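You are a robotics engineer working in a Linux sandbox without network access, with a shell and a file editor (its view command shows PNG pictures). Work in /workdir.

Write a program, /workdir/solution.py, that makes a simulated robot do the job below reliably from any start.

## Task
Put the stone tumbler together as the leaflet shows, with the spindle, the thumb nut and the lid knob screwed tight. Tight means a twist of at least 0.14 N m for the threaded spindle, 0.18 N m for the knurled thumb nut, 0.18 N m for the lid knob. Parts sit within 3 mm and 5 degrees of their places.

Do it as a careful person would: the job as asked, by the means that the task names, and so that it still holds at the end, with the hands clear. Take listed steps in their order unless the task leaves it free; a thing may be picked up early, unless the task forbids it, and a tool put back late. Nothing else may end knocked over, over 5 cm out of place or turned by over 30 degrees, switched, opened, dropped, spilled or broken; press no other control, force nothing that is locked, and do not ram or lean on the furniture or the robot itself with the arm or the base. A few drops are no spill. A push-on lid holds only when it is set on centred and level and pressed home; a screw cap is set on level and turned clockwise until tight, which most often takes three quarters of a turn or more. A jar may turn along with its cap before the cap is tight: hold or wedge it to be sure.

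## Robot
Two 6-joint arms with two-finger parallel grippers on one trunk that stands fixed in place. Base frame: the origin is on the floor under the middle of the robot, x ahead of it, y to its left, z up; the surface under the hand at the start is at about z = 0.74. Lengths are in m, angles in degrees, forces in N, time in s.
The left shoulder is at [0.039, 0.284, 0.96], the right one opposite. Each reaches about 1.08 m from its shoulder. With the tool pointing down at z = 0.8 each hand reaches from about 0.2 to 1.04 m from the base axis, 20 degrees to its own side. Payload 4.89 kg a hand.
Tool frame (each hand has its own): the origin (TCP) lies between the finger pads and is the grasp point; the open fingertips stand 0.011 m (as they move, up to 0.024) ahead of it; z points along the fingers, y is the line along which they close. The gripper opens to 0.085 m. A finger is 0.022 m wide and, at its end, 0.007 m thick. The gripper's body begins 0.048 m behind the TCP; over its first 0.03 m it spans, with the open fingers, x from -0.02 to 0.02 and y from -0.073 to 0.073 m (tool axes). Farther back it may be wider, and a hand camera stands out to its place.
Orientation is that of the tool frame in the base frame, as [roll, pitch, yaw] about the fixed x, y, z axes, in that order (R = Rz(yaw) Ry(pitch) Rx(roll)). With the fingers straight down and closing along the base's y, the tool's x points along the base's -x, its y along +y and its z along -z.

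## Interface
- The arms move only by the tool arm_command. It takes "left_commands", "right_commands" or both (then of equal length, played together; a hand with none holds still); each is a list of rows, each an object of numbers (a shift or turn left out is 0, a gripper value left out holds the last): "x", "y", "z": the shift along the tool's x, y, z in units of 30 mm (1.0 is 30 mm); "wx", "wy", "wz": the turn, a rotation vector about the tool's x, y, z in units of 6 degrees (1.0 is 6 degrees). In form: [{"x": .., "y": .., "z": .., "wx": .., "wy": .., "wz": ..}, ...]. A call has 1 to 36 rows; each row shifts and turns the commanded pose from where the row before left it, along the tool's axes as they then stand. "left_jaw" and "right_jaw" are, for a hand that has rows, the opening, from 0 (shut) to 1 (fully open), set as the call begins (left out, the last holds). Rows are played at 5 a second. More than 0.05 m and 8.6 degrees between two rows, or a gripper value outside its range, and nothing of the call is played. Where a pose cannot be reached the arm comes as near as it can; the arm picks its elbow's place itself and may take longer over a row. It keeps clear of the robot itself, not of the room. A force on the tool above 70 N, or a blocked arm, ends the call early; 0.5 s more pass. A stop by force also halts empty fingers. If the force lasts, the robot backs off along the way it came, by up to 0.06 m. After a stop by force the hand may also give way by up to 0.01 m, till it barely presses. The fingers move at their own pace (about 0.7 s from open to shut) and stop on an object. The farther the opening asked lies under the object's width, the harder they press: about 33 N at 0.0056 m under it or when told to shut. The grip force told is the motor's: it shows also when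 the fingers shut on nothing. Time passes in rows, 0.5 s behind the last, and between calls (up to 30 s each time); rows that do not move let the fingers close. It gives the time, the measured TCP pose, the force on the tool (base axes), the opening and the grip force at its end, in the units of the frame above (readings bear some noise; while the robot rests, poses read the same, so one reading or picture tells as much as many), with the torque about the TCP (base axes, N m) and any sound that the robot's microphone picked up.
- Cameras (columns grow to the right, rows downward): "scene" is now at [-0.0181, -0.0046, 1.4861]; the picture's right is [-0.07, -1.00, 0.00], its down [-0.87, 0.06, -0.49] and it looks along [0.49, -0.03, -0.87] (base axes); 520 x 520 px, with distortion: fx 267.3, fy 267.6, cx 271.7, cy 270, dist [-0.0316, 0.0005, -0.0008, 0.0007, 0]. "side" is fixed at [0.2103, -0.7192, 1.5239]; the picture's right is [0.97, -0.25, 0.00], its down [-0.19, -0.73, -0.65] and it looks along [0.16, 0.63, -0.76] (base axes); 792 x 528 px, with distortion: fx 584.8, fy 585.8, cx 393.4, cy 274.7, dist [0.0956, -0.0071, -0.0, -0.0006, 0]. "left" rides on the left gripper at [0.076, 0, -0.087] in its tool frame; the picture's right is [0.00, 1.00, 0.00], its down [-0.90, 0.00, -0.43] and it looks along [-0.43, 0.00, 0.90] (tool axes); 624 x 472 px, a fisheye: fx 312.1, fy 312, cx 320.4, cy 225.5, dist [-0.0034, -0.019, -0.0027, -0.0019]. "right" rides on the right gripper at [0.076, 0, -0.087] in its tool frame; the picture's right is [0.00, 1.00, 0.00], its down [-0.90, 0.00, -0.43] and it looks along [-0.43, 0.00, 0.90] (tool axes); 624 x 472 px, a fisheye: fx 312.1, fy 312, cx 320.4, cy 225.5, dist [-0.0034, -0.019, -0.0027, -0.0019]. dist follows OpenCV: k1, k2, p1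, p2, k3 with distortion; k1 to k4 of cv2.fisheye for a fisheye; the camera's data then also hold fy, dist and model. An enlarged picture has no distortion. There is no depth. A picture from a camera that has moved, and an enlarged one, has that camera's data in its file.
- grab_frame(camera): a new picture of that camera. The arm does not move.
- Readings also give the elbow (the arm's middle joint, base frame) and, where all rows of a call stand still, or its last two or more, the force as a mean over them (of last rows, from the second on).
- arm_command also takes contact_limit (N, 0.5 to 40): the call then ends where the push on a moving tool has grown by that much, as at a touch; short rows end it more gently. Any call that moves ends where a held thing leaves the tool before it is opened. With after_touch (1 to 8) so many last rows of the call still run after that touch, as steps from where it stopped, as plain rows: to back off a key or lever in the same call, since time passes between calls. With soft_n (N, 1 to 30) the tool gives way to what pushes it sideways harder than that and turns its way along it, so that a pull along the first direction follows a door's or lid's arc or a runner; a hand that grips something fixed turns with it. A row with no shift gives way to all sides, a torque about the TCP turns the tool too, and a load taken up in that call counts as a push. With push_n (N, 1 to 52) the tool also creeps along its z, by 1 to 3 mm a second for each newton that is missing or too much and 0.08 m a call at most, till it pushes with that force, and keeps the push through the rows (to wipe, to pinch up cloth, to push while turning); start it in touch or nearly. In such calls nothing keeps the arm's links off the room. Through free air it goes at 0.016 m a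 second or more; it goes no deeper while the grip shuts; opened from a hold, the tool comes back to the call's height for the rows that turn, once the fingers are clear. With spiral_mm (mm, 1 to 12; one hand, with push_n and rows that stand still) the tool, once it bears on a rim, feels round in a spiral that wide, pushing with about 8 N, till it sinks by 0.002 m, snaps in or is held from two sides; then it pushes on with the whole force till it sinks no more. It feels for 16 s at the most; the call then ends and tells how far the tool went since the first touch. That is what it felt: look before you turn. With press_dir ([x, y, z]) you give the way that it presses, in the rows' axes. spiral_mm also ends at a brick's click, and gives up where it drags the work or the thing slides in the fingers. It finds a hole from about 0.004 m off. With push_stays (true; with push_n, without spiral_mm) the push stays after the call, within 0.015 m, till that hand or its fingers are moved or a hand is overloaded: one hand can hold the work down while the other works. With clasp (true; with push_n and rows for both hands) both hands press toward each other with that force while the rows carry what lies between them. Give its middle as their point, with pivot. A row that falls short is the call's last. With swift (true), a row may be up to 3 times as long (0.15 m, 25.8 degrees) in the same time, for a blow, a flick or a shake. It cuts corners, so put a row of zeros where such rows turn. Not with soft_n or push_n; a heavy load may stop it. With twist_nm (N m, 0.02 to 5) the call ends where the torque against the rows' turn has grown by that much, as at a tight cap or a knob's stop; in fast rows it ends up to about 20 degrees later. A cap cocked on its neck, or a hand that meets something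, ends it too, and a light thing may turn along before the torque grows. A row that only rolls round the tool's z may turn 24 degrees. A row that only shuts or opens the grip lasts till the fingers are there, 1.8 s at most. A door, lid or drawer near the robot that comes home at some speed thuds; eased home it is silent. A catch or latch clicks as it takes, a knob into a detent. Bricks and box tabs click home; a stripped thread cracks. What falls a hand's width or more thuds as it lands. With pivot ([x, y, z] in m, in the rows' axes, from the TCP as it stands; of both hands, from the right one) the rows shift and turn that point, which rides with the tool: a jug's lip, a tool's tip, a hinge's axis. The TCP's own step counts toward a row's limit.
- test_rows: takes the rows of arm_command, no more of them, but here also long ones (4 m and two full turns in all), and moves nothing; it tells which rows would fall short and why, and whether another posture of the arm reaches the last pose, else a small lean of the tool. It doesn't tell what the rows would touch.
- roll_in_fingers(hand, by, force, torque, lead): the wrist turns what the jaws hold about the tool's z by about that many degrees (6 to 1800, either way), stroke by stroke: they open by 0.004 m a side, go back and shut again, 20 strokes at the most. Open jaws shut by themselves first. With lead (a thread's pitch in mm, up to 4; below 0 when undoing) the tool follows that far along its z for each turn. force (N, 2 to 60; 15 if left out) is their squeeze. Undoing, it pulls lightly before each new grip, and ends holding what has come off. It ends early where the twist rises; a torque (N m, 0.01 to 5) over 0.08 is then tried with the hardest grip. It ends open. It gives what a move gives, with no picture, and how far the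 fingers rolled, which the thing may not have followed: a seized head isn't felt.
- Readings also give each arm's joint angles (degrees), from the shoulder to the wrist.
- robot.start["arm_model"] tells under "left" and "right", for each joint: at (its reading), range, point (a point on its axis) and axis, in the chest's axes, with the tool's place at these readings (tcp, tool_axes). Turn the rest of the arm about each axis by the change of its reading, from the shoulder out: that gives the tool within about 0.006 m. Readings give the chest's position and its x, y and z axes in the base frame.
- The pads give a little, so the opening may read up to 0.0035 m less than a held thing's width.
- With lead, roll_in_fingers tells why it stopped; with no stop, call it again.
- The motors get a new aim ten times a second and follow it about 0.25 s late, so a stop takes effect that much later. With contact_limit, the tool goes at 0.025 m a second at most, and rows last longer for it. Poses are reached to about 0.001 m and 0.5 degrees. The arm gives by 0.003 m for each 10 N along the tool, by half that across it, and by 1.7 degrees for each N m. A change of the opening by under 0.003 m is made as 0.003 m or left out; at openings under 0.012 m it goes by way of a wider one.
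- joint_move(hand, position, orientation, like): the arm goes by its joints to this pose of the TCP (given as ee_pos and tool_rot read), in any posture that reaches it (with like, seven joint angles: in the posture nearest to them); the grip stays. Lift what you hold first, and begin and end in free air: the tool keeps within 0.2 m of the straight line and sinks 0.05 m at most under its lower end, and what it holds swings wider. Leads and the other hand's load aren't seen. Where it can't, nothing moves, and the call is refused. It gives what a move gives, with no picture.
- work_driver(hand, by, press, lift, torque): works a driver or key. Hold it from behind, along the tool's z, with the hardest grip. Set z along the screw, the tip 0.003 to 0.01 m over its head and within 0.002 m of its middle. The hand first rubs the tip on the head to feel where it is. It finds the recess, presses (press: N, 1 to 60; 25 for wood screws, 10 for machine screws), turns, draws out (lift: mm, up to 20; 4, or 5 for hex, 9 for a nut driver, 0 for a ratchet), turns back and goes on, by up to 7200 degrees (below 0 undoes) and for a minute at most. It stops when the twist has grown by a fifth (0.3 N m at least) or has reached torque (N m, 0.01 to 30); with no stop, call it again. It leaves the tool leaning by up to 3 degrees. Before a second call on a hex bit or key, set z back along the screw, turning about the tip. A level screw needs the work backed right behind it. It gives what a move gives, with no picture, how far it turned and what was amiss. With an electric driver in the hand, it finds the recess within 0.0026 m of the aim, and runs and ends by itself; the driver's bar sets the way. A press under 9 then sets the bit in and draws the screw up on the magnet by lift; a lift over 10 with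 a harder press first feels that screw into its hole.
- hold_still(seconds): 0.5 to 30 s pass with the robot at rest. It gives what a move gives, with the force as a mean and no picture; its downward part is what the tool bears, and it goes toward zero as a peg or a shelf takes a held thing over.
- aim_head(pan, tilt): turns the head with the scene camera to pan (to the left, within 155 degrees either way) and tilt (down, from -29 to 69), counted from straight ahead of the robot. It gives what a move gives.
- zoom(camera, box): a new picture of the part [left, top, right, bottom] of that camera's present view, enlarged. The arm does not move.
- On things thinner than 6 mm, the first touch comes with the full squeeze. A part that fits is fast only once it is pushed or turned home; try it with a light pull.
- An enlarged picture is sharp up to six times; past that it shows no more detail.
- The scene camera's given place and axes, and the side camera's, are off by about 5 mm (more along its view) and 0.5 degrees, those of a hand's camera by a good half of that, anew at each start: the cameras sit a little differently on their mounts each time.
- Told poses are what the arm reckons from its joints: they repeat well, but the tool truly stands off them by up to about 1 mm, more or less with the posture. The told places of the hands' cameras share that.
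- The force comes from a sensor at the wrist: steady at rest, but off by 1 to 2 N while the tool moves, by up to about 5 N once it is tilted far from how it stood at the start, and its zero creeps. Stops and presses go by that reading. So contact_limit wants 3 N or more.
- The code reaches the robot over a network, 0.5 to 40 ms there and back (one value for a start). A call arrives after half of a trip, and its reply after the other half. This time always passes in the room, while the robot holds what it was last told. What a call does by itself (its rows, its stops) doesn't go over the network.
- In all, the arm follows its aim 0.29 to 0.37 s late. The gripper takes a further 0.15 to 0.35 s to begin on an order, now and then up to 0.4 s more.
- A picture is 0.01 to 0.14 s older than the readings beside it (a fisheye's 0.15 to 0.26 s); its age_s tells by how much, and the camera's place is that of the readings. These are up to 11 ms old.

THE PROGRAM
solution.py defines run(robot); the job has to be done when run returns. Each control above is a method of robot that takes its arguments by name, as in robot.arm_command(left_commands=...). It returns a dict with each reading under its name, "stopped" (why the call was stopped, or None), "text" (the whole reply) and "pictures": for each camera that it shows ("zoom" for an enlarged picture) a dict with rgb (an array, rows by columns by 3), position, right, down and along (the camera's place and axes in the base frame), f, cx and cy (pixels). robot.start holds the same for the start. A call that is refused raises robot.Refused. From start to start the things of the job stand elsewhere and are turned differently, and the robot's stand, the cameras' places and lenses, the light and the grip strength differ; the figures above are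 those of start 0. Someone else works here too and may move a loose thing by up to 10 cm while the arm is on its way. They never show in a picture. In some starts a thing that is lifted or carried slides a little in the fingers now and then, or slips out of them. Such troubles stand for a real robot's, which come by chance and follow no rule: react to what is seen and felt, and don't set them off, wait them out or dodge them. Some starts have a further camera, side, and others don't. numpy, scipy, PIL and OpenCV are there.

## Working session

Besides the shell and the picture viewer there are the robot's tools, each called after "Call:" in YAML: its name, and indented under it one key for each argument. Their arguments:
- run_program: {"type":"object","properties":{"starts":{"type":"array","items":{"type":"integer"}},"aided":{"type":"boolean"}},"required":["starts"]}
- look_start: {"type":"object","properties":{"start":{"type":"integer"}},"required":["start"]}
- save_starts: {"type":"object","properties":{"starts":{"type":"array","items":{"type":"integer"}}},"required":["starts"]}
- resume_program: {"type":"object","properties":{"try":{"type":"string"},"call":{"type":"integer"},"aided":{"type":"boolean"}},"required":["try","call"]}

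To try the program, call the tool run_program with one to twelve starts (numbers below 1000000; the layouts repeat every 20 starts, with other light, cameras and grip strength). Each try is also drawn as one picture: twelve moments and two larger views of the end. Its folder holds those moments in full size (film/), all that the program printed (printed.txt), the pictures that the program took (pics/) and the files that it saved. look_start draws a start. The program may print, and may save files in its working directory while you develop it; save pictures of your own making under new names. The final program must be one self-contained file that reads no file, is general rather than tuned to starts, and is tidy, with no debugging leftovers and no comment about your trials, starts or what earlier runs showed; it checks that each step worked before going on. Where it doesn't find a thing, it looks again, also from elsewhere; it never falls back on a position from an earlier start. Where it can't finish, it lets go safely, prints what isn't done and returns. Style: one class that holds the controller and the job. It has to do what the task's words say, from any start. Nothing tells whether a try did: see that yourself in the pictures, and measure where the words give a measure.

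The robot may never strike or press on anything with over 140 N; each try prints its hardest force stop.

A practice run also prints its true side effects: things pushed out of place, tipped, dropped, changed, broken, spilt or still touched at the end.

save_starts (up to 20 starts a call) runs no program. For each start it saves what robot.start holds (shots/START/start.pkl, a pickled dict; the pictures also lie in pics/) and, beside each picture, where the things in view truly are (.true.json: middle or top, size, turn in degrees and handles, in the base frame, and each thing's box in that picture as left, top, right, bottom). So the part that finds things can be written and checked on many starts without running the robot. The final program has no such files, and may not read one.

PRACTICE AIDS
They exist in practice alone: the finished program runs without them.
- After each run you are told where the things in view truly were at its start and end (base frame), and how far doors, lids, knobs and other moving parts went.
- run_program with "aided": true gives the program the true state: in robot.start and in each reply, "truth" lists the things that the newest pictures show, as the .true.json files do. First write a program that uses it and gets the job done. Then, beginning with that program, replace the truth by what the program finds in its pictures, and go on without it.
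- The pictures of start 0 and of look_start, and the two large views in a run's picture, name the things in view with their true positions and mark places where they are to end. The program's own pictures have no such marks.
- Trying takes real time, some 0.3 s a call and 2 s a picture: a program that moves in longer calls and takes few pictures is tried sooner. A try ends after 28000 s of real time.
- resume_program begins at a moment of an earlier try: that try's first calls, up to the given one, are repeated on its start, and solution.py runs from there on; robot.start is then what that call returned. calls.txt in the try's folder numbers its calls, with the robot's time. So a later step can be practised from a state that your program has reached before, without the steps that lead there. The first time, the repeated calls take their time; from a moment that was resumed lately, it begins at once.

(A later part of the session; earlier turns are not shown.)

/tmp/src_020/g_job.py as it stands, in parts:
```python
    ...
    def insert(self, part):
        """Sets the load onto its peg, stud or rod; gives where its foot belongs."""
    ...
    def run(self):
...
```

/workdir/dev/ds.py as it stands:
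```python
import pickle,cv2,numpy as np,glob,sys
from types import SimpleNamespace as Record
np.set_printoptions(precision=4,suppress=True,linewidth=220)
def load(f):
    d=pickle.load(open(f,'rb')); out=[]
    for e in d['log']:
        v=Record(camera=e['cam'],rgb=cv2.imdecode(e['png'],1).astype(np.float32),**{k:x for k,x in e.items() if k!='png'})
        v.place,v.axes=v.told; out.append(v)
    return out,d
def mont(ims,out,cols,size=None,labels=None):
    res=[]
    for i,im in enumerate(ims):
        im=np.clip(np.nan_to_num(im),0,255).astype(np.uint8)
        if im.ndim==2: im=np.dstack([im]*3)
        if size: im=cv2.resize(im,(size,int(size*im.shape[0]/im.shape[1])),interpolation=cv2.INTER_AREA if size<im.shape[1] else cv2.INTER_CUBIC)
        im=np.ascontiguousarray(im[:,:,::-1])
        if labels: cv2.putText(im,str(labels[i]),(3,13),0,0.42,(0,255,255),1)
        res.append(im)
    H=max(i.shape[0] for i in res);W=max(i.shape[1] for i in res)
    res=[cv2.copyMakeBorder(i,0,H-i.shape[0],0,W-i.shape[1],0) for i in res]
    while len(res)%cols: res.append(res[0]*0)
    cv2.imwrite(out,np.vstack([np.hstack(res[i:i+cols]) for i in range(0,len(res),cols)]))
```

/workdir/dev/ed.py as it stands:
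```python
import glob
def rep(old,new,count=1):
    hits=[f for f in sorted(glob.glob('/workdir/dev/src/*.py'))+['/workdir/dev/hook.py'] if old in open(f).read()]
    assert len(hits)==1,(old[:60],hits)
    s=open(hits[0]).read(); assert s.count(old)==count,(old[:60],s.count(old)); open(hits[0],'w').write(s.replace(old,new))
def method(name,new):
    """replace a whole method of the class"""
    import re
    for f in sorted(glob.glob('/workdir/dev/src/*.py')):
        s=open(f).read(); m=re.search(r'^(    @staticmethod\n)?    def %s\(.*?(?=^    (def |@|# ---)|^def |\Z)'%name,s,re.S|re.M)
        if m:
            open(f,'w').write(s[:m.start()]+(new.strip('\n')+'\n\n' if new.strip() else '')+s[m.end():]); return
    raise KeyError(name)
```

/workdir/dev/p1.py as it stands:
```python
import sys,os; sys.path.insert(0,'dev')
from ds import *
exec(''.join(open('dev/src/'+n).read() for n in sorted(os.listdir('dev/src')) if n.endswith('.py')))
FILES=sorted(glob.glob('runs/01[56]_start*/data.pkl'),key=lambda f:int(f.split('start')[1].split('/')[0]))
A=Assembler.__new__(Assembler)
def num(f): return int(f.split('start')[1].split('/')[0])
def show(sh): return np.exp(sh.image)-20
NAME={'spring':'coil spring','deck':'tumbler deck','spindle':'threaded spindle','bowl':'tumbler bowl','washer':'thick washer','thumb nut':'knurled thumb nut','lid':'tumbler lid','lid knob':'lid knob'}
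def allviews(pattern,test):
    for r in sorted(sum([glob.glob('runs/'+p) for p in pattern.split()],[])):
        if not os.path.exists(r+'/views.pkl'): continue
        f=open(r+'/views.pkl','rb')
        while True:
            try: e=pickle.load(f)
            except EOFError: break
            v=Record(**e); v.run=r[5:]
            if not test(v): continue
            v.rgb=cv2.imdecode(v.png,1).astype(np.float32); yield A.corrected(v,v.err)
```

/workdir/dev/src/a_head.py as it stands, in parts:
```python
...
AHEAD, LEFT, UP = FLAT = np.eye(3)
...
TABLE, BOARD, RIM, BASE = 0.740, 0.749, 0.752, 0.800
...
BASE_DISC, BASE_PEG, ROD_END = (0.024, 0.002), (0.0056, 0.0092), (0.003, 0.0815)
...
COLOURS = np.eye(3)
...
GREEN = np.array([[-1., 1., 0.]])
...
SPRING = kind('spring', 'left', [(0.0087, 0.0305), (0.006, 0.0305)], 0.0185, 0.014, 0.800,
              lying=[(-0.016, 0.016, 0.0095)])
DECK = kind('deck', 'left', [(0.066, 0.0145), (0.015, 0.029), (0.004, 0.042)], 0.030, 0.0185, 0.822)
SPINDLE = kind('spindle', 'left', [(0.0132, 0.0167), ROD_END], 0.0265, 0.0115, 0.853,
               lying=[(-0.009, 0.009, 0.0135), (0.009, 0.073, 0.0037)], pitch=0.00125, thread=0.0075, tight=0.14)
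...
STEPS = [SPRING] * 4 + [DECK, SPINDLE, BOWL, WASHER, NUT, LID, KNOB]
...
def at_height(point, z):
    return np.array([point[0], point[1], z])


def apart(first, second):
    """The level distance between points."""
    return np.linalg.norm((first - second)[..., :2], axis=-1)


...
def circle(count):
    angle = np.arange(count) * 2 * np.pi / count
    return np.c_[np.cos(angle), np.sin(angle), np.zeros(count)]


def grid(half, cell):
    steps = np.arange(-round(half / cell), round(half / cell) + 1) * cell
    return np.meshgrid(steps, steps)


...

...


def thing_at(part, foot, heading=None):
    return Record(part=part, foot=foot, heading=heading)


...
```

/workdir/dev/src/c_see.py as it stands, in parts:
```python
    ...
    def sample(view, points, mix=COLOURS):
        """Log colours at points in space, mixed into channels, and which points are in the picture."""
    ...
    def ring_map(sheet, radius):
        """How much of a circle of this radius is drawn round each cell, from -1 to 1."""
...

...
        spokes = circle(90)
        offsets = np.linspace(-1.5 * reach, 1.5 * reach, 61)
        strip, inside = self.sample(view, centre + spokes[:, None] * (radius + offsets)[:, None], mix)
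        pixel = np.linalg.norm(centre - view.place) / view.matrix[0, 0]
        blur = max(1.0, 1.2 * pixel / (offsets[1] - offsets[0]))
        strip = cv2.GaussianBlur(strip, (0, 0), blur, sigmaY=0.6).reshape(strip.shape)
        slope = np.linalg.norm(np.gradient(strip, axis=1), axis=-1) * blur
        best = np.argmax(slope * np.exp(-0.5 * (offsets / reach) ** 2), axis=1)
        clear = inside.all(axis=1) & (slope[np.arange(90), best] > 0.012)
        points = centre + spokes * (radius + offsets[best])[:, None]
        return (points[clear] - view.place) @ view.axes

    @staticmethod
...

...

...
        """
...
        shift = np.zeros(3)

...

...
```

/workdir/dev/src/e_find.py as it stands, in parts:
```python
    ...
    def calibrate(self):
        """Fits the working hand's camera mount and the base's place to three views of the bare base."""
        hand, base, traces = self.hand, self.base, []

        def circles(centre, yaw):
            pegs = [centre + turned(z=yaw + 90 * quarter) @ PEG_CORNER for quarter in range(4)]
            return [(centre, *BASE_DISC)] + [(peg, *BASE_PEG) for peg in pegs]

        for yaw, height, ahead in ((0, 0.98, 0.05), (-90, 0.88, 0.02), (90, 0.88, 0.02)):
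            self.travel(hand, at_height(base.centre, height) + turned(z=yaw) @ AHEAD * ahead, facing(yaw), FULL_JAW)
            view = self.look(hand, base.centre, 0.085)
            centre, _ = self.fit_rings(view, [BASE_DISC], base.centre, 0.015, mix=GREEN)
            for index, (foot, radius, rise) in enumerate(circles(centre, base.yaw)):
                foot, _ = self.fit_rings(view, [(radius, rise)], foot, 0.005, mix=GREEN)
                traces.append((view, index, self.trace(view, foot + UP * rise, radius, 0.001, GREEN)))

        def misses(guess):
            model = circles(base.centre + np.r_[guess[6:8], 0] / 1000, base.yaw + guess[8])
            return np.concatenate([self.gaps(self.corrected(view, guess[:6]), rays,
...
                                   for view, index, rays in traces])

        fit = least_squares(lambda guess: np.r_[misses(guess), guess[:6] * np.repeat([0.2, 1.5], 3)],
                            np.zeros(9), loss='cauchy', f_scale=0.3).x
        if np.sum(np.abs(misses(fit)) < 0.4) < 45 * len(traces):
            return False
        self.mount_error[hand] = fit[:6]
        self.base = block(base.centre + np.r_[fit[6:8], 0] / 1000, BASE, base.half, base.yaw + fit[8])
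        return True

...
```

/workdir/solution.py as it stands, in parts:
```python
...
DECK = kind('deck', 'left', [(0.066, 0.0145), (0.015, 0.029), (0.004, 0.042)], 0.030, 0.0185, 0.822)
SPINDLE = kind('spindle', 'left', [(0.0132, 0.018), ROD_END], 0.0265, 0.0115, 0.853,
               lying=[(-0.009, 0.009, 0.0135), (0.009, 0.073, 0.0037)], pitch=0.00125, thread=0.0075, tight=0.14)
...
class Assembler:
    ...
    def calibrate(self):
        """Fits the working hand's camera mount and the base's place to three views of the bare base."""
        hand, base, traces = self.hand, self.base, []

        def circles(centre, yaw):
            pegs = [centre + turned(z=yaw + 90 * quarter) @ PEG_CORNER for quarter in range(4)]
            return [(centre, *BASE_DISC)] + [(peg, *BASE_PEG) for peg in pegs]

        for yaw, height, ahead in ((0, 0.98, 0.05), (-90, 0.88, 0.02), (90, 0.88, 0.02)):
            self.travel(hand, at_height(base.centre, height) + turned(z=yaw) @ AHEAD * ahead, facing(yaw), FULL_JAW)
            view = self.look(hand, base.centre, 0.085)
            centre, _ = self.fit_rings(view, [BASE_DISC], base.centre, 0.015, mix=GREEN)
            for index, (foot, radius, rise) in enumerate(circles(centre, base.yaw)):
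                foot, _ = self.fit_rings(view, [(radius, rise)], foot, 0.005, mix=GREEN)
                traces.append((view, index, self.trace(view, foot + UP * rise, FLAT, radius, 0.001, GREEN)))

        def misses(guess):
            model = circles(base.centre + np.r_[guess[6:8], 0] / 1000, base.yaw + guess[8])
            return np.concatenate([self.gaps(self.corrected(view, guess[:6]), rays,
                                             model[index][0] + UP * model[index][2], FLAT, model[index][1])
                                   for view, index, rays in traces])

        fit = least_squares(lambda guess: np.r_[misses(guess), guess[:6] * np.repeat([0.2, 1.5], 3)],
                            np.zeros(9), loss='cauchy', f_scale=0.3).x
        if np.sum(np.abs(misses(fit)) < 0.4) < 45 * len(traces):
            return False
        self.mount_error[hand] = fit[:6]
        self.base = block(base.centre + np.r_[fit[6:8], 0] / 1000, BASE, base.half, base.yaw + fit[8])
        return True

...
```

```bash
cd /workdir && cp -r dev/src /tmp/src_020 && python - <<'E'
import sys; sys.path.insert(0,'dev')
from ed import *
method('trace','''
    def trace(self, view, centre, radius, reach, mix=COLOURS):
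        """Rays, in the camera's axes, through the strongest edge within reach of a level circle."""
        spokes = circle(90)
        offsets = np.linspace(-1.5 * reach, 1.5 * reach, 61)
        strip, inside = self.sample(view, centre + spokes[:, None] * (radius + offsets)[:, None], mix)
        pixel = np.linalg.norm(centre - view.place) / view.matrix[0, 0]
        blur = max(1.0, 1.2 * pixel / (offsets[1] - offsets[0]))
        strip = cv2.GaussianBlur(strip, (0, 0), blur, sigmaY=0.6).reshape(strip.shape)
        slope = np.linalg.norm(np.gradient(strip, axis=1), axis=-1) * blur
        best = np.argmax(slope * np.exp(-0.5 * (offsets / reach) ** 2), axis=1)
        clear = inside.all(axis=1) & (slope[np.arange(90), best] > 0.012)
        points = centre + spokes * (radius + offsets[best])[:, None]
        return (points[clear] - view.place) @ view.axes
''')
method('gaps','''
    @staticmethod
    def gaps(view, rays, centre, radius):
        """By how many mm each ray passes outside a level circle."""
        hits = seen_at(view, view.place + rays @ view.axes.T, centre[2])
        return (apart(hits, centre) - radius) * 1000

    def best_rings(self, view, rings, foot, search, mix):
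        """The foot within search of this one at which the rings show most clearly, and how clearly."""
        cell = max(0.0003, max(radius for radius, _ in rings) / 90)
        x, y = grid(search, cell)
        score = 0
        for radius, height in rings:
            sheet = self.sheet(view, foot + UP * height, search + radius + 6 * cell, cell, mix=mix)
            edge = (len(sheet.off) - len(x)) // 2
            score = score + self.ring_map(sheet, radius)[edge:-edge, edge:-edge] / len(rings)
        peak = np.argmax(np.where(np.hypot(x, y) <= search, score, -9))
        return foot + [x.flat[peak], y.flat[peak], 0.], score.flat[peak]
''')
method('fit_rings','''
    def fit_rings(self, view, rings, foot, search, mix=COLOURS, lift=1e-4):
        """Finds an upright round thing by its circles, given as (radius, height over its foot).

        It is sought within search of foot; lift is how far its height may well be off.
        Gives its foot and how clearly the circles show there, up to 1.
        """
        start, _ = self.best_rings(view, rings, foot, search, mix)
        shift = np.zeros(3)

        def misses(shift, traces):
            return np.concatenate([self.gaps(view, rays, start + shift / 1000 + UP * height, radius)
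                                   for rays, (radius, height) in zip(traces, rings)]
                                  + [shift * [0.01, 0.01, 0.0002 / lift]])

        for reach in (0.0015, 0.0008):
            traces = [self.trace(view, start + shift / 1000 + UP * height, radius, reach, mix)
                      for radius, height in rings]
            shift = least_squares(misses, shift, loss='cauchy', f_scale=0.25, args=(traces,)).x
        foot = start + shift / 1000
        return foot, self.best_rings(view, rings, foot, 0.0004, mix)[1]
''')
rep('''def thing_at(''','''def seen_at(view, points, z):
    """Where a view's rays through points meet the level z."""
    rays = points - view.place
    return view.place + rays * (z - view.place[2]) / rays[..., 2:]


def thing_at(''')
rep("self.trace(view, foot + UP * rise, FLAT, radius, 0.001, GREEN)","self.trace(view, foot + UP * rise, radius, 0.001, GREEN)")
rep("model[index][0] + UP * model[index][2], FLAT, model[index][1])","model[index][0] + UP * model[index][2], model[index][1])")
rep("[(0.0132, 0.018), ROD_END]","[(0.0132, 0.0167), ROD_END]")
E
cat > /tmp/t5.py <<'E'
exec(open('dev/p1.py').read())
import collections
TALL={'spring':.032,'deck':.044,'spindle':.082,'bowl':.069,'washer':.009,'thumb nut':.012,'lid':.016,'lid knob':.021}
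D=collections.defaultdict(list); rng=np.random.default_rng(0)
def tfoot(v,p,near):
    ts=v.truth.get(NAME[p.name]) or []
    if not ts: return None
    t=min(ts,key=lambda t:apart(np.array(t['centre']),near)); return np.array(t['centre'])-UP*TALL[p.name]/2
for v in allviews('018_* 019* 02*',lambda v:v.tag in('check','sight','see_load','inspect')):
    if v.run=='020_start0' and v.n>345: continue
    p=STEPS[v.done]
    if v.tag=='inspect':
        t=tfoot(v,p,v.centre); foot=v.centre-UP*min(p.height,.02)
        ts=v.truth.get(NAME[p.name]) or []; tt=ts and min(ts,key=lambda t:apart(np.array(t['centre']),v.centre))
        f,c=A.fit_rings(v,p.rings,foot,.014)
        if tt and apart(t,foot)<.015 and (tt['tilt']<10 or tt['tilt']>170): D['inspect',p.name].append([*(f-t)*1000,c])
        else: D['inspect-not',p.name].append([0,0,0,c])
    if v.tag=='check':
        seat=v.centre-UP*p.crown[1]; f,c=A.fit_rings(v,[p.crown],at_height(seat,p.seat),.004,lift=.01); t=tfoot(v,p,seat)
        if t is not None: D['check',p.name].append([*(f-t)*1000,c])
    if v.tag=='sight':
        ring,mix=(BASE_PEG,GREEN) if p is SPRING else (BASE_DISC,GREEN) if p is DECK else (STEPS[v.done-1].crown,COLOURS)
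        foot=at_height(v.centre,BASE if v.done<5 else STEPS[v.done-1].seat); f,c=A.fit_rings(v,[ring],foot,.006,mix=mix); D['sight',p.name].append([*(f-foot)*1000,c])
        D['sight-off',p.name].append([0,0,0,A.fit_rings(v,[ring],foot+[.01,.005,0],.006,mix=mix)[1]])
        if v.done>4:
            q,r=(DECK,DECK.rings[-1]) if p is SPINDLE else (SPINDLE,ROD_END)
            g,c=A.fit_rings(v,[r],at_height(f,q.seat),.0015); D['stub',p.name].append([*(g-at_height(f,q.seat))*1000,c])
    if v.tag=='see_load' and p is not SPRING:
        t=tfoot(v,p,v.centre); pl,ax=v.tool[v.cam]; rings=[r for r in p.rings if r[0]>.01]
        if t is None: continue
        for name,d in(('load0',[0,0,0]),('load+8',[0,0,.008]),('load-8',[0,0,-.008]),('loadx',[.006,0,0])):
            f,c=A.fit_rings(v,rings,t+d,.008,lift=.01); D[name,p.name].append([*(f-t)*1000,c])
for k in sorted(D): x=np.array(D[k]); print('%-26s'%(k,),len(x),'mean',x.mean(0).round(2),'min',x.min(0).round(2),'max',x.max(0).round(2))
E
python /tmp/t5.py
```

```text
('check', 'bowl')          6 mean [-0.19 -0.44  1.65  0.98] min [-0.54 -0.8   1.38  0.98] max [ 0.6  -0.16  2.02  0.99]
('check', 'deck')          8 mean [-0.32  0.21 -4.3   0.68] min [ -1.2   -1.23 -10.54   0.53] max [2.42 1.35 0.05 0.89]
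('check', 'lid')           5 mean [ 0.08 -0.37 -0.22  0.97] min [-0.29 -0.57 -0.4   0.97] max [ 0.44 -0.08  0.1   0.98]
('check', 'lid knob')      4 mean [-0.01  0.12  0.97  0.95] min [-0.22 -0.24  0.78  0.95] max [0.11 0.53 1.19 0.95]
('check', 'spindle')       6 mean [-0.08  0.25  0.02  0.92] min [-1.06 -0.57 -0.45  0.8 ] max [0.89 0.92 0.5  0.96]
('check', 'spring')        31 mean [0.08 0.1  2.03 0.96] min [-1.3  -1.21 -7.83  0.92] max [1.63 1.   4.85 0.97]
('check', 'thumb nut')     5 mean [0.28 0.09 0.55 0.61] min [-0.02 -0.46 -0.45  0.48] max [0.76 0.58 1.9  0.68]
('check', 'washer')        6 mean [ 0.23 -0.39  1.14  0.98] min [-0.31 -1.51  0.84  0.97] max [1.08 0.52 1.47 0.98]
('inspect', 'bowl')        10 mean [-0.03 -0.02  1.5   0.96] min [-0.74 -0.65  1.24  0.93] max [0.8  0.79 1.79 0.97]
('inspect', 'deck')        12 mean [-0.49 -0.07 -0.58  0.71] min [-1.69 -0.65 -2.01  0.65] max [0.4  0.59 0.46 0.83]
('inspect', 'lid')         7 mean [-0.45 -0.1   0.26  0.95] min [-0.95 -0.63  0.02  0.93] max [0.31 0.23 0.57 0.96]
('inspect', 'lid knob')    7 mean [ 0.03 -0.06  1.05  0.95] min [-0.17 -0.49  0.56  0.94] max [0.23 0.42 1.54 0.96]
('inspect', 'spindle')     12 mean [-0.39 -0.1  -0.    0.69] min [-1.56 -0.82 -0.03  0.64] max [0.52 0.63 0.04 0.78]
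('inspect', 'spring')      51 mean [0.02 0.2  0.74 0.95] min [-1.24 -0.34 -0.09  0.9 ] max [1.38 0.88 4.27 0.97]
('inspect', 'thumb nut')   11 mean [-0.18 -0.09  0.01  0.8 ] min [-0.8  -0.5  -0.01  0.79] max [0.81 0.73 0.02 0.83]
('inspect', 'washer')      13 mean [ 0.15 -0.12  0.82  0.99] min [-0.38 -0.66  0.52  0.98] max [0.88 1.17 1.62 0.99]
('inspect-not', 'deck')    1 mean [0.   0.   0.   0.67] min [0.   0.   0.   0.67] max [0.   0.   0.   0.67]
('inspect-not', 'lid knob') 4 mean [0.   0.   0.   0.17] min [0.   0.   0.   0.15] max [0.   0.   0.   0.19]
('inspect-not', 'spindle') 33 mean [0.  0.  0.  0.3] min [0.   0.   0.   0.16] max [0.   0.   0.   0.54]
('inspect-not', 'spring')  3 mean [0.  0.  0.  0.3] min [0.   0.   0.   0.25] max [0.   0.   0.   0.33]
('load+8', 'bowl')         9 mean [-3.94 -4.31  7.5   0.43] min [-4.5  -4.9   7.18  0.4 ] max [-2.85 -3.8   7.87  0.5 ]
('load+8', 'deck')         11 mean [-3.45 -0.34  7.42  0.34] min [-5.79 -4.15  6.74  0.26] max [-0.41  3.94  8.69  0.44]
('load+8', 'lid')          7 mean [-7.72  0.18  7.87  0.33] min [-8.03 -0.83  7.66  0.29] max [-6.9   1.79  8.3   0.41]
('load+8', 'lid knob')     7 mean [ 2.71 -4.2   7.27  0.59] min [-1.67 -5.96  3.87  0.53] max [ 4.75 -2.52  9.31  0.66]
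('load+8', 'spindle')      11 mean [ 1.07 -3.49  5.54  0.35] min [-1.41 -4.74  4.5   0.29] max [ 2.65 -2.13  6.65  0.41]
('load+8', 'thumb nut')    8 mean [ 1.98 -2.43  9.68  0.53] min [-1.63 -4.8   6.95  0.45] max [ 3.95  0.08 12.54  0.63]
('load+8', 'washer')       8 mean [-10.72   0.15  13.03   0.64] min [-12.47  -0.44   9.33   0.61] max [-5.04  1.09 13.96  0.66]
('load-8', 'bowl')         9 mean [ 3.59  4.95 -7.13  0.53] min [ 2.91  3.87 -7.52  0.44] max [ 4.27  6.17 -6.77  0.59]
('load-8', 'deck')         11 mean [ 2.98  2.41 -7.74  0.3 ] min [-3.07 -0.25 -8.99  0.27] max [ 7.58  4.5  -5.61  0.34]
('load-8', 'lid')          7 mean [ 2.84  0.37 -5.6   0.4 ] min [-3.49 -0.63 -7.34  0.26] max [ 5.1   1.29 -3.77  0.58]
('load-8', 'lid knob')     7 mean [-1.27  1.14 -7.14  0.44] min [-4.29 -5.25 -8.47  0.38] max [ 2.62  7.06 -5.47  0.48]
('load-8', 'spindle')      11 mean [-1.02  2.41 -2.25  0.46] min [-3.95  0.56 -9.55  0.23] max [1.66 8.01 0.09 0.6 ]
('load-8', 'thumb nut')    8 mean [-0.26  0.21 -0.03  0.78] min [-0.84 -0.37 -0.51  0.69] max [0.47 0.79 0.7  0.83]
('load-8', 'washer')       8 mean [ 0.72 -0.09 -5.68  0.52] min [-1.2  -0.62 -9.07  0.41] max [7.37 0.31 0.26 0.73]
('load0', 'bowl')          9 mean [ 0.04  0.73 -0.26  0.72] min [-1.2   0.11 -0.48  0.71] max [ 0.89  1.57 -0.    0.74]
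('load0', 'deck')          11 mean [ 0.13  0.2  -0.29  0.59] min [-1.12 -0.21 -0.93  0.54] max [1.08 0.61 0.22 0.62]
('load0', 'lid')           7 mean [-0.05  0.01  0.01  0.66] min [-0.65 -0.68 -0.21  0.64] max [0.96 0.46 0.21 0.71]
('load0', 'lid knob')      7 mean [-0.13  0.4   0.02  0.8 ] min [-0.89 -0.35 -0.84  0.77] max [0.44 1.19 0.62 0.86]
('load0', 'spindle')       11 mean [-0.62  1.24 -0.15  0.52] min [-1.48  0.5  -1.14  0.44] max [0.13 1.77 0.37 0.6 ]
('load0', 'thumb nut')     8 mean [-0.25  0.18  0.01  0.78] min [-0.82 -0.4  -0.52  0.7 ] max [0.49 0.79 0.72 0.83]
('load0', 'washer')        8 mean [ 0.08 -0.08  0.38  0.74] min [-0.96 -0.63  0.03  0.7 ] max [1.29 0.35 1.24 0.76]
('loadx', 'bowl')          9 mean [ 0.04  0.73 -0.26  0.72] min [-1.06  0.13 -0.5   0.71] max [ 0.88  1.51 -0.01  0.73]
('loadx', 'deck')          11 mean [ 0.13  0.2  -0.3   0.59] min [-1.13 -0.21 -0.94  0.54] max [1.08 0.61 0.23 0.62]
('loadx', 'lid')           7 mean [-0.03  0.01  0.02  0.66] min [-0.62 -0.68 -0.21  0.64] max [0.96 0.46 0.23 0.71]
('loadx', 'lid knob')      7 mean [-0.13  0.4   0.02  0.8 ] min [-0.89 -0.35 -0.84  0.77] max [0.44 1.19 0.62 0.86]
('loadx', 'spindle')       11 mean [-0.62  1.24 -0.15  0.52] min [-1.48  0.5  -1.14  0.44] max [0.13 1.77 0.37 0.6 ]
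('loadx', 'thumb nut')     8 mean [-0.25  0.18  0.01  0.78] min [-0.82 -0.4  -0.52  0.7 ] max [0.49 0.79 0.72 0.83]
('loadx', 'washer')        8 mean [ 0.08 -0.08  0.38  0.74] min [-0.96 -0.63  0.03  0.7 ] max [1.29 0.35 1.24 0.76]
('sight', 'bowl')          9 mean [-0.13 -0.21  0.    0.9 ] min [-0.75 -0.87 -0.03  0.78] max [1.31 0.56 0.03 0.95]
('sight', 'deck')          12 mean [-0.18  0.26 -0.98  0.68] min [-1.53 -0.29 -2.53  0.54] max [0.8  0.75 0.01 0.74]
('sight', 'lid')           7 mean [ 0.12 -0.04  2.04  0.65] min [-0.37 -0.32 -0.05  0.54] max [0.94 0.26 5.   0.79]
('sight', 'lid knob')      7 mean [-0.06  0.01 -0.07  0.97] min [-1.06 -0.12 -0.29  0.95] max [0.38 0.29 0.02 0.97]
('sight', 'spindle')       11 mean [ 0.31  0.02 -0.89  0.66] min [ 0.05 -0.49 -9.68  0.43] max [0.99 0.74 0.03 0.88]
('sight', 'spring')        48 mean [-0.09  0.27 -0.04  0.81] min [-1.51 -0.38 -0.07  0.71] max [ 1.55  1.33 -0.02  0.86]
('sight', 'thumb nut')     8 mean [0.18 0.08 0.4  0.98] min [-0.26 -0.37  0.03  0.97] max [0.9  0.94 0.7  0.98]
('sight', 'washer')        11 mean [ 0.44 -0.49  0.87  0.74] min [-2.47 -2.72  0.01  0.12] max [4.52 0.84 1.86 0.99]
('sight-off', 'bowl')      9 mean [0.   0.   0.   0.32] min [0.   0.   0.   0.24] max [0.   0.   0.   0.49]
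('sight-off', 'deck')      12 mean [0.   0.   0.   0.25] min [0.   0.   0.   0.13] max [0.   0.   0.   0.72]
('sight-off', 'lid')       7 mean [0.   0.   0.   0.27] min [0.   0.   0.   0.22] max [0.   0.   0.   0.33]
('sight-off', 'lid knob')  7 mean [0.   0.   0.   0.23] min [0.   0.   0.   0.08] max [0.   0.   0.   0.97]
('sight-off', 'spindle')   11 mean [0.   0.   0.   0.37] min [0.   0.   0.   0.26] max [0.   0.   0.   0.67]
('sight-off', 'spring')    48 mean [0.   0.   0.   0.08] min [0.   0.   0.   0.07] max [0.  0.  0.  0.1]
('sight-off', 'thumb nut') 8 mean [0.   0.   0.   0.44] min [0.   0.   0.   0.37] max [0.   0.   0.   0.53]
('sight-off', 'washer')    11 mean [0.   0.   0.   0.35] min [0.   0.   0.   0.02] max [0.   0.   0.   0.47]
('stub', 'bowl')           9 mean [-0.06  0.19 -0.01  0.44] min [-0.72 -0.48 -0.03  0.31] max [0.56 0.83 0.02 0.63]
('stub', 'lid')            7 mean [0.24 0.22 1.52 0.81] min [ 0.07 -0.41  0.04  0.76] max [ 0.67  0.7  10.31  0.86]
('stub', 'lid knob')       7 mean [-0.5  -0.29  0.02  0.85] min [-0.94 -0.89  0.01  0.82] max [0.61 0.25 0.04 0.89]
('stub', 'spindle')        11 mean [ 0.22 -0.05 -0.01  0.77] min [-1.16 -1.53 -0.06  0.58] max [0.84 0.67 0.02 0.86]
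('stub', 'thumb nut')      8 mean [0.05 0.43 0.03 0.69] min [-1.17 -0.19 -0.02  0.61] max [0.77 1.01 0.07 0.75]
('stub', 'washer')         11 mean [0.1  0.12 0.03 0.54] min [-2.36 -0.81 -0.01 -0.  ] max [2.76 1.78 0.1  0.82]
```

```bash
cd /workdir && cat > /tmp/t6.py <<'E'
exec(open('dev/p1.py').read())
from ds import mont
ims=[];lb=[]
for tag,done,k in(('check',8,3),('sight',9,3),('check',4,3),('sight',5,3),('sight',6,3),('sight',7,3),('sight',8,3),('sight',10,3)):
    for v in list(allviews('020*',lambda v:v.tag==tag and v.done==done))[:k]: ims.append(v.rgb); lb.append('%s %s %s'%(v.run[9:],tag,STEPS[done].name))
mont(ims,'my/v.png',6,300,lb)
E
python /tmp/t6.py
```

```text
(no output)
```

View /workdir/my/v.png

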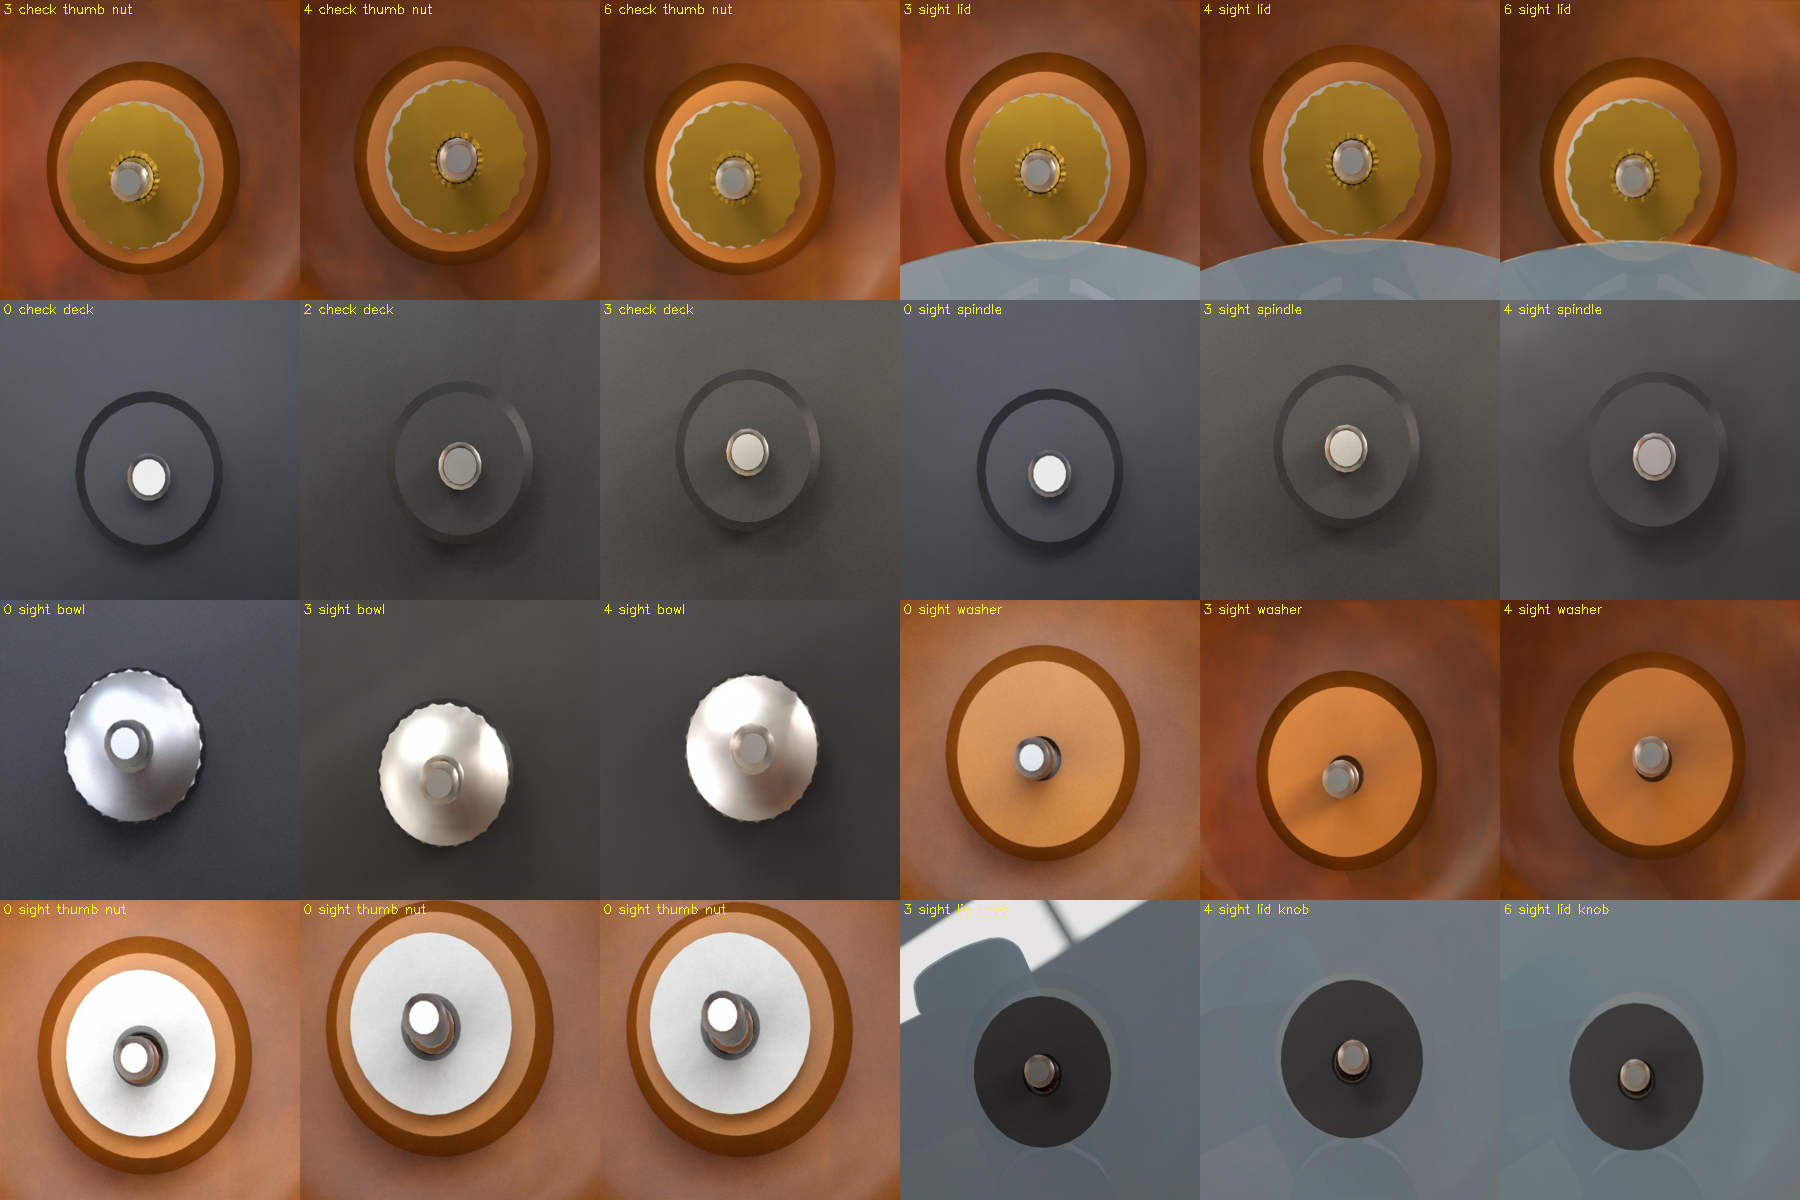

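```bash
cd /workdir && python - <<'E'
import sys; sys.path.insert(0,'dev')
from ed import *
method('fit_rings','''
    def fit_rings(self, view, rings, foot, search, mix=COLOURS, rises=(0.,)):
        """Finds an upright round thing by its circles, given as (radius, height over its foot).

        It is sought within search of foot, at each of the rises over it.
        Gives its foot and how clearly the circles show there, up to 1.
        """
        start, clarity = max((self.best_rings(view, rings, foot + UP * rise, search, mix) for rise in rises),
                             key=lambda fit: fit[1])
        shift, scale = np.zeros(3), 0.001 * np.array([1, 1, len(rises) > 1])

        def misses(shift, traces):
            return np.concatenate([self.gaps(view, rays, start + shift * scale + UP * height, radius)
                                   for rays, (radius, height) in zip(traces, rings)] + [0.02 * shift])

        for reach in (0.0012, 0.0007):
            traces = [self.trace(view, start + shift * scale + UP * height, radius, min(reach, radius / 6), mix)
                      for radius, height in rings]
            shift = least_squares(misses, shift, loss='cauchy', f_scale=0.25, args=(traces,)).x
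        return start + shift * scale, clarity
''')
rep("cell = max(0.0003, max(radius for radius, _ in rings) / 90)","widest = rings[0][0]\n        cell = np.clip(0.0003, widest / 90, widest / 20)")
E
cat > /tmp/t5.py <<'E'
exec(open('dev/p1.py').read())
import collections,time
TALL={'spring':.032,'deck':.044,'spindle':.082,'bowl':.069,'washer':.009,'thumb nut':.012,'lid':.016,'lid knob':.021}
D=collections.defaultdict(list); rng=np.random.default_rng(0)
def tfoot(v,p,near):
    ts=v.truth.get(NAME[p.name]) or []
    if not ts: return None
    t=min(ts,key=lambda t:apart(np.array(t['centre']),near)); return np.array(t['centre'])-UP*TALL[p.name]/2
R=np.arange(-.009,.0091,.002)
for v in allviews('018_* 019* 02*',lambda v:v.tag in('check','sight','see_load','inspect')):
    if v.run=='020_start0' and v.n>345 or v.run=='018_start4' and v.done>6: continue
    p=STEPS[v.done]
    if v.tag=='inspect':
        t=tfoot(v,p,v.centre); foot=v.centre-UP*min(p.height,.02)
        ts=v.truth.get(NAME[p.name]) or []; tt=ts and min(ts,key=lambda t:apart(np.array(t['centre']),v.centre))
        f,c=A.fit_rings(v,p.rings,foot,.014)
        if tt and apart(t,foot)<.015 and (tt['tilt']<10 or tt['tilt']>170):
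            D['inspect',p.name].append([*(f-t)*1000,c])
            f,c=A.fit_rings(v,p.rings,at_height(t,foot[2]),.004,rises=R); D['inspect-z',p.name].append([*(f-t)*1000,c])
        else: D['inspect-not',p.name].append([0,0,0,c])
    if v.tag=='check' and p.radius<.03:
        seat=v.centre-UP*p.crown[1]; f,c=A.fit_rings(v,p.rings,at_height(seat,p.seat),.004,rises=R); t=tfoot(v,p,seat)
        if t is not None: D['check',p.name].append([*(f-t)*1000,c])
    if v.tag=='sight':
        ring,mix=(BASE_PEG,GREEN) if p is SPRING else (BASE_DISC,GREEN) if p is DECK else (STEPS[v.done-1].crown,COLOURS)
        foot=at_height(v.centre,BASE if v.done<5 else STEPS[v.done-1].seat); f,c=A.fit_rings(v,[ring],foot,.006,mix=mix); D['sight',p.name].append([*(f-foot)*1000,c])
        if v.done>4:
            q,r=(DECK,[(.004,.042),(.003,.042)]) if p is SPINDLE else (SPINDLE,[(.003,.081),(.0021,.0818)])
            for nm,rr in(('stub2',r),('stubflat',r[1:])):
                g,c=A.fit_rings(v,rr,at_height(foot,q.seat),.006); D[nm,p.name].append([*(g-at_height(f,q.seat))*1000,c])
                D[nm+'-off',p.name].append([0,0,0,A.fit_rings(v,rr,at_height(foot,q.seat)+[.009,0,0],.006)[1]])
    if v.tag=='see_load' and p is not SPRING:
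        t=tfoot(v,p,v.centre); pl,ax=v.tool[v.cam]; rings=[r for r in p.rings if r[0]>.01]
        if t is None: continue
        for name,d in(('load0',[0,0,0]),('load+8',[0,0,.008]),('load-8',[0.004,0,-.008])):
            t0=time.time(); f,c=A.fit_rings(v,rings,t+d,.006,rises=R); D[name,p.name].append([*(f-t)*1000,c])
for k in sorted(D): x=np.array(D[k]); print('%-26s'%(k,),len(x),'mean',x.mean(0).round(1)[:3],'min',x.min(0).round(2),'max',x.max(0).round(2))
E
time python /tmp/t5.py
```

```text
('check', 'lid knob')      4 mean [-0.   0.1  1. ] min [-0.22 -0.24  0.79  0.94] max [0.11 0.53 1.17 0.95]
('check', 'spindle')       6 mean [-0.   0.3 -0. ] min [-0.91 -0.49 -0.42  0.68] max [0.91 0.92 0.49 0.72]
('check', 'spring')        31 mean [0.1 0.1 0.9] min [ -1.84  -0.88 -11.29   0.93] max [1.69 0.84 4.68 0.97]
('check', 'thumb nut')     5 mean [ 0.2 -0.1  2.9] min [-0.05 -0.79  1.17  0.53] max [0.48 0.6  3.78 0.72]
('check', 'washer')        6 mean [ 0.2 -0.4  1. ] min [-0.37 -1.55  0.83  0.81] max [1.09 0.61 1.41 0.87]
('inspect', 'bowl')        10 mean [ 0.1 -0.   0.5] min [-0.63 -0.67  0.5   0.93] max [0.96 0.79 0.5  0.97]
('inspect', 'deck')        12 mean [-0.7 -0.1  0. ] min [-1.78 -0.76  0.    0.68] max [0.23 0.47 0.   0.84]
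('inspect', 'lid')         7 mean [-0.4 -0.1  0. ] min [-0.97 -0.63  0.    0.93] max [0.34 0.23 0.   0.96]
('inspect', 'lid knob')    7 mean [ 0.  -0.1  0.5] min [-0.15 -0.49  0.5   0.93] max [0.23 0.41 0.5  0.95]
('inspect', 'spindle')     12 mean [-0.4 -0.1  0. ] min [-1.53 -0.83  0.    0.63] max [0.53 0.64 0.   0.78]
('inspect', 'spring')      51 mean [-0.   0.2  0. ] min [-1.26 -0.35  0.    0.9 ] max [1.3  0.91 0.   0.97]
('inspect', 'thumb nut')   11 mean [-0.2 -0.1  0. ] min [-0.8  -0.5   0.    0.79] max [0.81 0.73 0.   0.83]
('inspect', 'washer')      10 mean [ 0.2 -0.   0.5] min [-0.32 -0.66  0.5   0.98] max [0.88 1.17 0.5  0.99]
('inspect-not', 'deck')    1 mean [0. 0. 0.] min [0.   0.   0.   0.71] max [0.   0.   0.   0.71]
('inspect-not', 'lid knob') 4 mean [0. 0. 0.] min [0.   0.   0.   0.15] max [0.   0.   0.   0.19]
('inspect-not', 'spindle') 33 mean [0. 0. 0.] min [0.   0.   0.   0.16] max [0.   0.   0.   0.54]
('inspect-not', 'spring')  3 mean [0. 0. 0.] min [0.   0.   0.   0.25] max [0.   0.   0.   0.33]
('inspect-z', 'bowl')      10 mean [-0.  -0.   1.5] min [-0.74 -0.66  1.28  0.93] max [0.79 0.78 1.79 0.96]
('inspect-z', 'deck')      12 mean [-0.6 -0.1 -0.7] min [-1.78 -0.67 -1.83  0.68] max [ 0.18  0.43 -0.08  0.83]
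('inspect-z', 'lid')       7 mean [-0.5 -0.1  0.4] min [-0.93 -0.63  0.16  0.93] max [0.27 0.22 0.63 0.96]
('inspect-z', 'lid knob')  7 mean [ 0.  -0.1  1.4] min [-0.17 -0.49  1.07  0.93] max [0.24 0.42 1.71 0.95]
('inspect-z', 'spindle')   12 mean [-0.4 -0.1 -0.1] min [-1.49 -0.83 -1.01  0.66] max [0.55 0.63 1.34 0.79]
('inspect-z', 'spring')    51 mean [0.  0.2 1.8] min [-1.2  -0.33 -7.92  0.9 ] max [1.1  0.88 5.52 0.97]
('inspect-z', 'thumb nut') 11 mean [-0.2 -0.1  0.2] min [-0.8  -0.49 -0.16  0.79] max [0.81 0.74 0.45 0.83]
('inspect-z', 'washer')    10 mean [ 0.2 -0.   1.1] min [-0.31 -0.65  0.64  0.98] max [0.88 1.17 1.76 0.99]
('load+8', 'bowl')         9 mean [ 0.2  1.2 -0.9] min [-1.01  0.62 -1.12  0.72] max [ 1.28  1.98 -0.63  0.73]
('load+8', 'deck')         11 mean [ 0.1  0.2 -0.3] min [-1.1  -0.23 -0.93  0.55] max [1.09 0.61 0.2  0.62]
('load+8', 'lid')          7 mean [ 0.   0.  -0.1] min [-0.58 -0.69 -0.3   0.65] max [1.   0.48 0.12 0.71]
('load+8', 'lid knob')     7 mean [-0.1  0.4  0. ] min [-0.9  -0.36 -0.86  0.77] max [0.41 1.2  0.57 0.85]
('load+8', 'spindle')      11 mean [-0.6  1.2 -0.2] min [-1.47  0.5  -1.17  0.44] max [0.11 1.81 0.3  0.59]
('load+8', 'thumb nut')    8 mean [-0.2  0.2  0. ] min [-0.82 -0.38 -0.5   0.71] max [0.5  0.77 0.73 0.84]
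('load+8', 'washer')       8 mean [ 0.1 -0.1  0.4] min [-0.97 -0.63  0.03  0.69] max [1.29 0.35 1.25 0.77]
('load-8', 'bowl')         9 mean [ 0.2  1.2 -0.9] min [-0.92  0.56 -1.07  0.72] max [ 1.09  1.94 -0.6   0.74]
('load-8', 'deck')         11 mean [ 0.1  0.2 -0.3] min [-1.1  -0.23 -0.93  0.54] max [1.05 0.61 0.2  0.62]
('load-8', 'lid')          7 mean [ 0.   0.  -0.1] min [-0.57 -0.69 -0.31  0.65] max [1.01 0.48 0.12 0.71]
('load-8', 'lid knob')     7 mean [-0.1  0.4  0. ] min [-0.9  -0.35 -0.84  0.76] max [0.41 1.19 0.56 0.85]
('load-8', 'spindle')      11 mean [-0.6  1.2 -0.2] min [-1.47  0.5  -1.16  0.44] max [0.11 1.78 0.34 0.6 ]
('load-8', 'thumb nut')    8 mean [-0.3  0.2 -0. ] min [-0.82 -0.37 -0.51  0.71] max [0.49 0.79 0.73 0.84]
('load-8', 'washer')       8 mean [ 0.1 -0.1  0.4] min [-0.97 -0.62  0.04  0.69] max [1.28 0.35 1.26 0.76]
('load0', 'bowl')          9 mean [ 0.2  1.2 -0.9] min [-1.01  0.62 -1.12  0.72] max [ 1.28  1.98 -0.63  0.73]
('load0', 'deck')          11 mean [ 0.1  0.2 -0.3] min [-1.1  -0.23 -0.93  0.55] max [1.09 0.61 0.2  0.62]
('load0', 'lid')           7 mean [ 0.   0.  -0.1] min [-0.58 -0.69 -0.3   0.65] max [1.   0.48 0.12 0.71]
('load0', 'lid knob')      7 mean [-0.1  0.4  0. ] min [-0.9  -0.36 -0.86  0.77] max [0.41 1.2  0.57 0.85]
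('load0', 'spindle')       11 mean [-0.6  1.2 -0.2] min [-1.47  0.5  -1.17  0.44] max [0.11 1.81 0.3  0.59]
('load0', 'thumb nut')     8 mean [-0.2  0.2  0. ] min [-0.82 -0.38 -0.5   0.71] max [0.5  0.77 0.73 0.84]
('load0', 'washer')        8 mean [ 0.1 -0.1  0.4] min [-0.97 -0.63  0.03  0.69] max [1.29 0.35 1.25 0.77]
('sight', 'bowl')          9 mean [-0.1 -0.2  0. ] min [-0.75 -0.87  0.    0.78] max [1.31 0.56 0.   0.95]
('sight', 'deck')          12 mean [-0.1  0.3  0. ] min [-1.53 -0.27  0.    0.54] max [0.9  0.75 0.   0.73]
('sight', 'lid')           7 mean [-0.  -0.1  0. ] min [-0.53 -0.58  0.    0.55] max [0.6  0.2  0.   0.75]
('sight', 'lid knob')      7 mean [-0.1  0.   0. ] min [-1.06 -0.12  0.    0.94] max [0.38 0.29 0.   0.97]
('sight', 'spindle')       11 mean [0.4 0.  0. ] min [ 0.04 -0.47  0.    0.42] max [1.   1.13 0.   0.88]
('sight', 'spring')        48 mean [-0.1  0.3  0. ] min [-1.51 -0.38  0.    0.7 ] max [1.55 1.32 0.   0.85]
('sight', 'thumb nut')     8 mean [0.2 0.1 0. ] min [-0.26 -0.37  0.    0.97] max [0.9  0.93 0.   0.98]
('sight', 'washer')        8 mean [-0.2 -0.3  0. ] min [-2.48 -2.32  0.    0.83] max [0.51 0.38 0.   0.98]
('stub2', 'bowl')          9 mean [0.7 0.4 0. ] min [-0.01 -0.25  0.    0.42] max [5.87 3.59 0.   0.75]
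('stub2', 'lid')           7 mean [ 0.3 -0.2  0. ] min [-0.02 -0.75  0.    0.7 ] max [0.68 0.03 0.   0.8 ]
('stub2', 'lid knob')      7 mean [-0.5 -0.3  0. ] min [-0.95 -0.96  0.    0.73] max [0.6  0.24 0.   0.9 ]
('stub2', 'spindle')       11 mean [-0.1 -0.1  0. ] min [-1.35 -1.38  0.    0.84] max [0.01 0.06 0.   0.89]
('stub2', 'thumb nut')     8 mean [ 0.2 -0.1  0. ] min [-0.36 -0.72  0.    0.62] max [0.82 0.74 0.   0.82]
('stub2', 'washer')        8 mean [ 0.1 -0.5  0. ] min [-0.56 -1.08  0.    0.65] max [0.92 1.04 0.   0.88]
('stub2-off', 'bowl')      9 mean [0. 0. 0.] min [0.   0.   0.   0.27] max [0.   0.   0.   0.44]
('stub2-off', 'lid')       7 mean [0. 0. 0.] min [0.   0.   0.   0.19] max [0.   0.   0.   0.34]
('stub2-off', 'lid knob')  7 mean [0. 0. 0.] min [0.   0.   0.   0.14] max [0.  0.  0.  0.2]
('stub2-off', 'spindle')   11 mean [0. 0. 0.] min [0.   0.   0.   0.17] max [0.   0.   0.   0.35]
('stub2-off', 'thumb nut') 8 mean [0. 0. 0.] min [0.   0.   0.   0.16] max [0.   0.   0.   0.32]
('stub2-off', 'washer')    8 mean [0. 0. 0.] min [0.   0.   0.   0.13] max [0.   0.   0.   0.19]
('stubflat', 'bowl')       9 mean [ 0.1 -0.1  0. ] min [ 0.01 -0.3   0.    0.54] max [0.28 0.08 0.   0.93]
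('stubflat', 'lid')        7 mean [ 0.3 -0.3  0. ] min [-0.05 -0.79  0.    0.65] max [ 0.69 -0.01  0.    0.89]
('stubflat', 'lid knob')   7 mean [-0.5 -0.3  0. ] min [-1.  -1.   0.   0.6] max [0.61 0.24 0.   0.92]
('stubflat', 'spindle')    11 mean [-0.1 -0.1  0. ] min [-1.32 -1.41  0.    0.86] max [0.03 0.08 0.   0.97]
('stubflat', 'thumb nut')  8 mean [ 0.2 -0.1  0. ] min [-0.4  -0.78  0.    0.66] max [0.81 0.73 0.   0.91]
('stubflat', 'washer')     8 mean [ 0.1 -0.6  0. ] min [-0.58 -1.11  0.    0.61] max [0.9  0.99 0.   0.91]
('stubflat-off', 'bowl')   9 mean [0. 0. 0.] min [0.   0.   0.   0.28] max [0.   0.   0.   0.35]
('stubflat-off', 'lid')    7 mean [0. 0. 0.] min [0.   0.   0.   0.23] max [0.  0.  0.  0.4]
('stubflat-off', 'lid knob') 7 mean [0. 0. 0.] min [0.   0.   0.   0.18] max [0.   0.   0.   0.22]
('stubflat-off', 'spindle') 11 mean [0. 0. 0.] min [0.   0.   0.   0.22] max [0.   0.   0.   0.35]
('stubflat-off', 'thumb nut') 8 mean [0. 0. 0.] min [0.   0.   0.   0.19] max [0.   0.   0.   0.27]
('stubflat-off', 'washer') 8 mean [0. 0. 0.] min [0.   0.   0.   0.19] max [0.  0.  0.  0.2]
real	0m49.441s
user	0m49.358s
sys	0m0.076s
```

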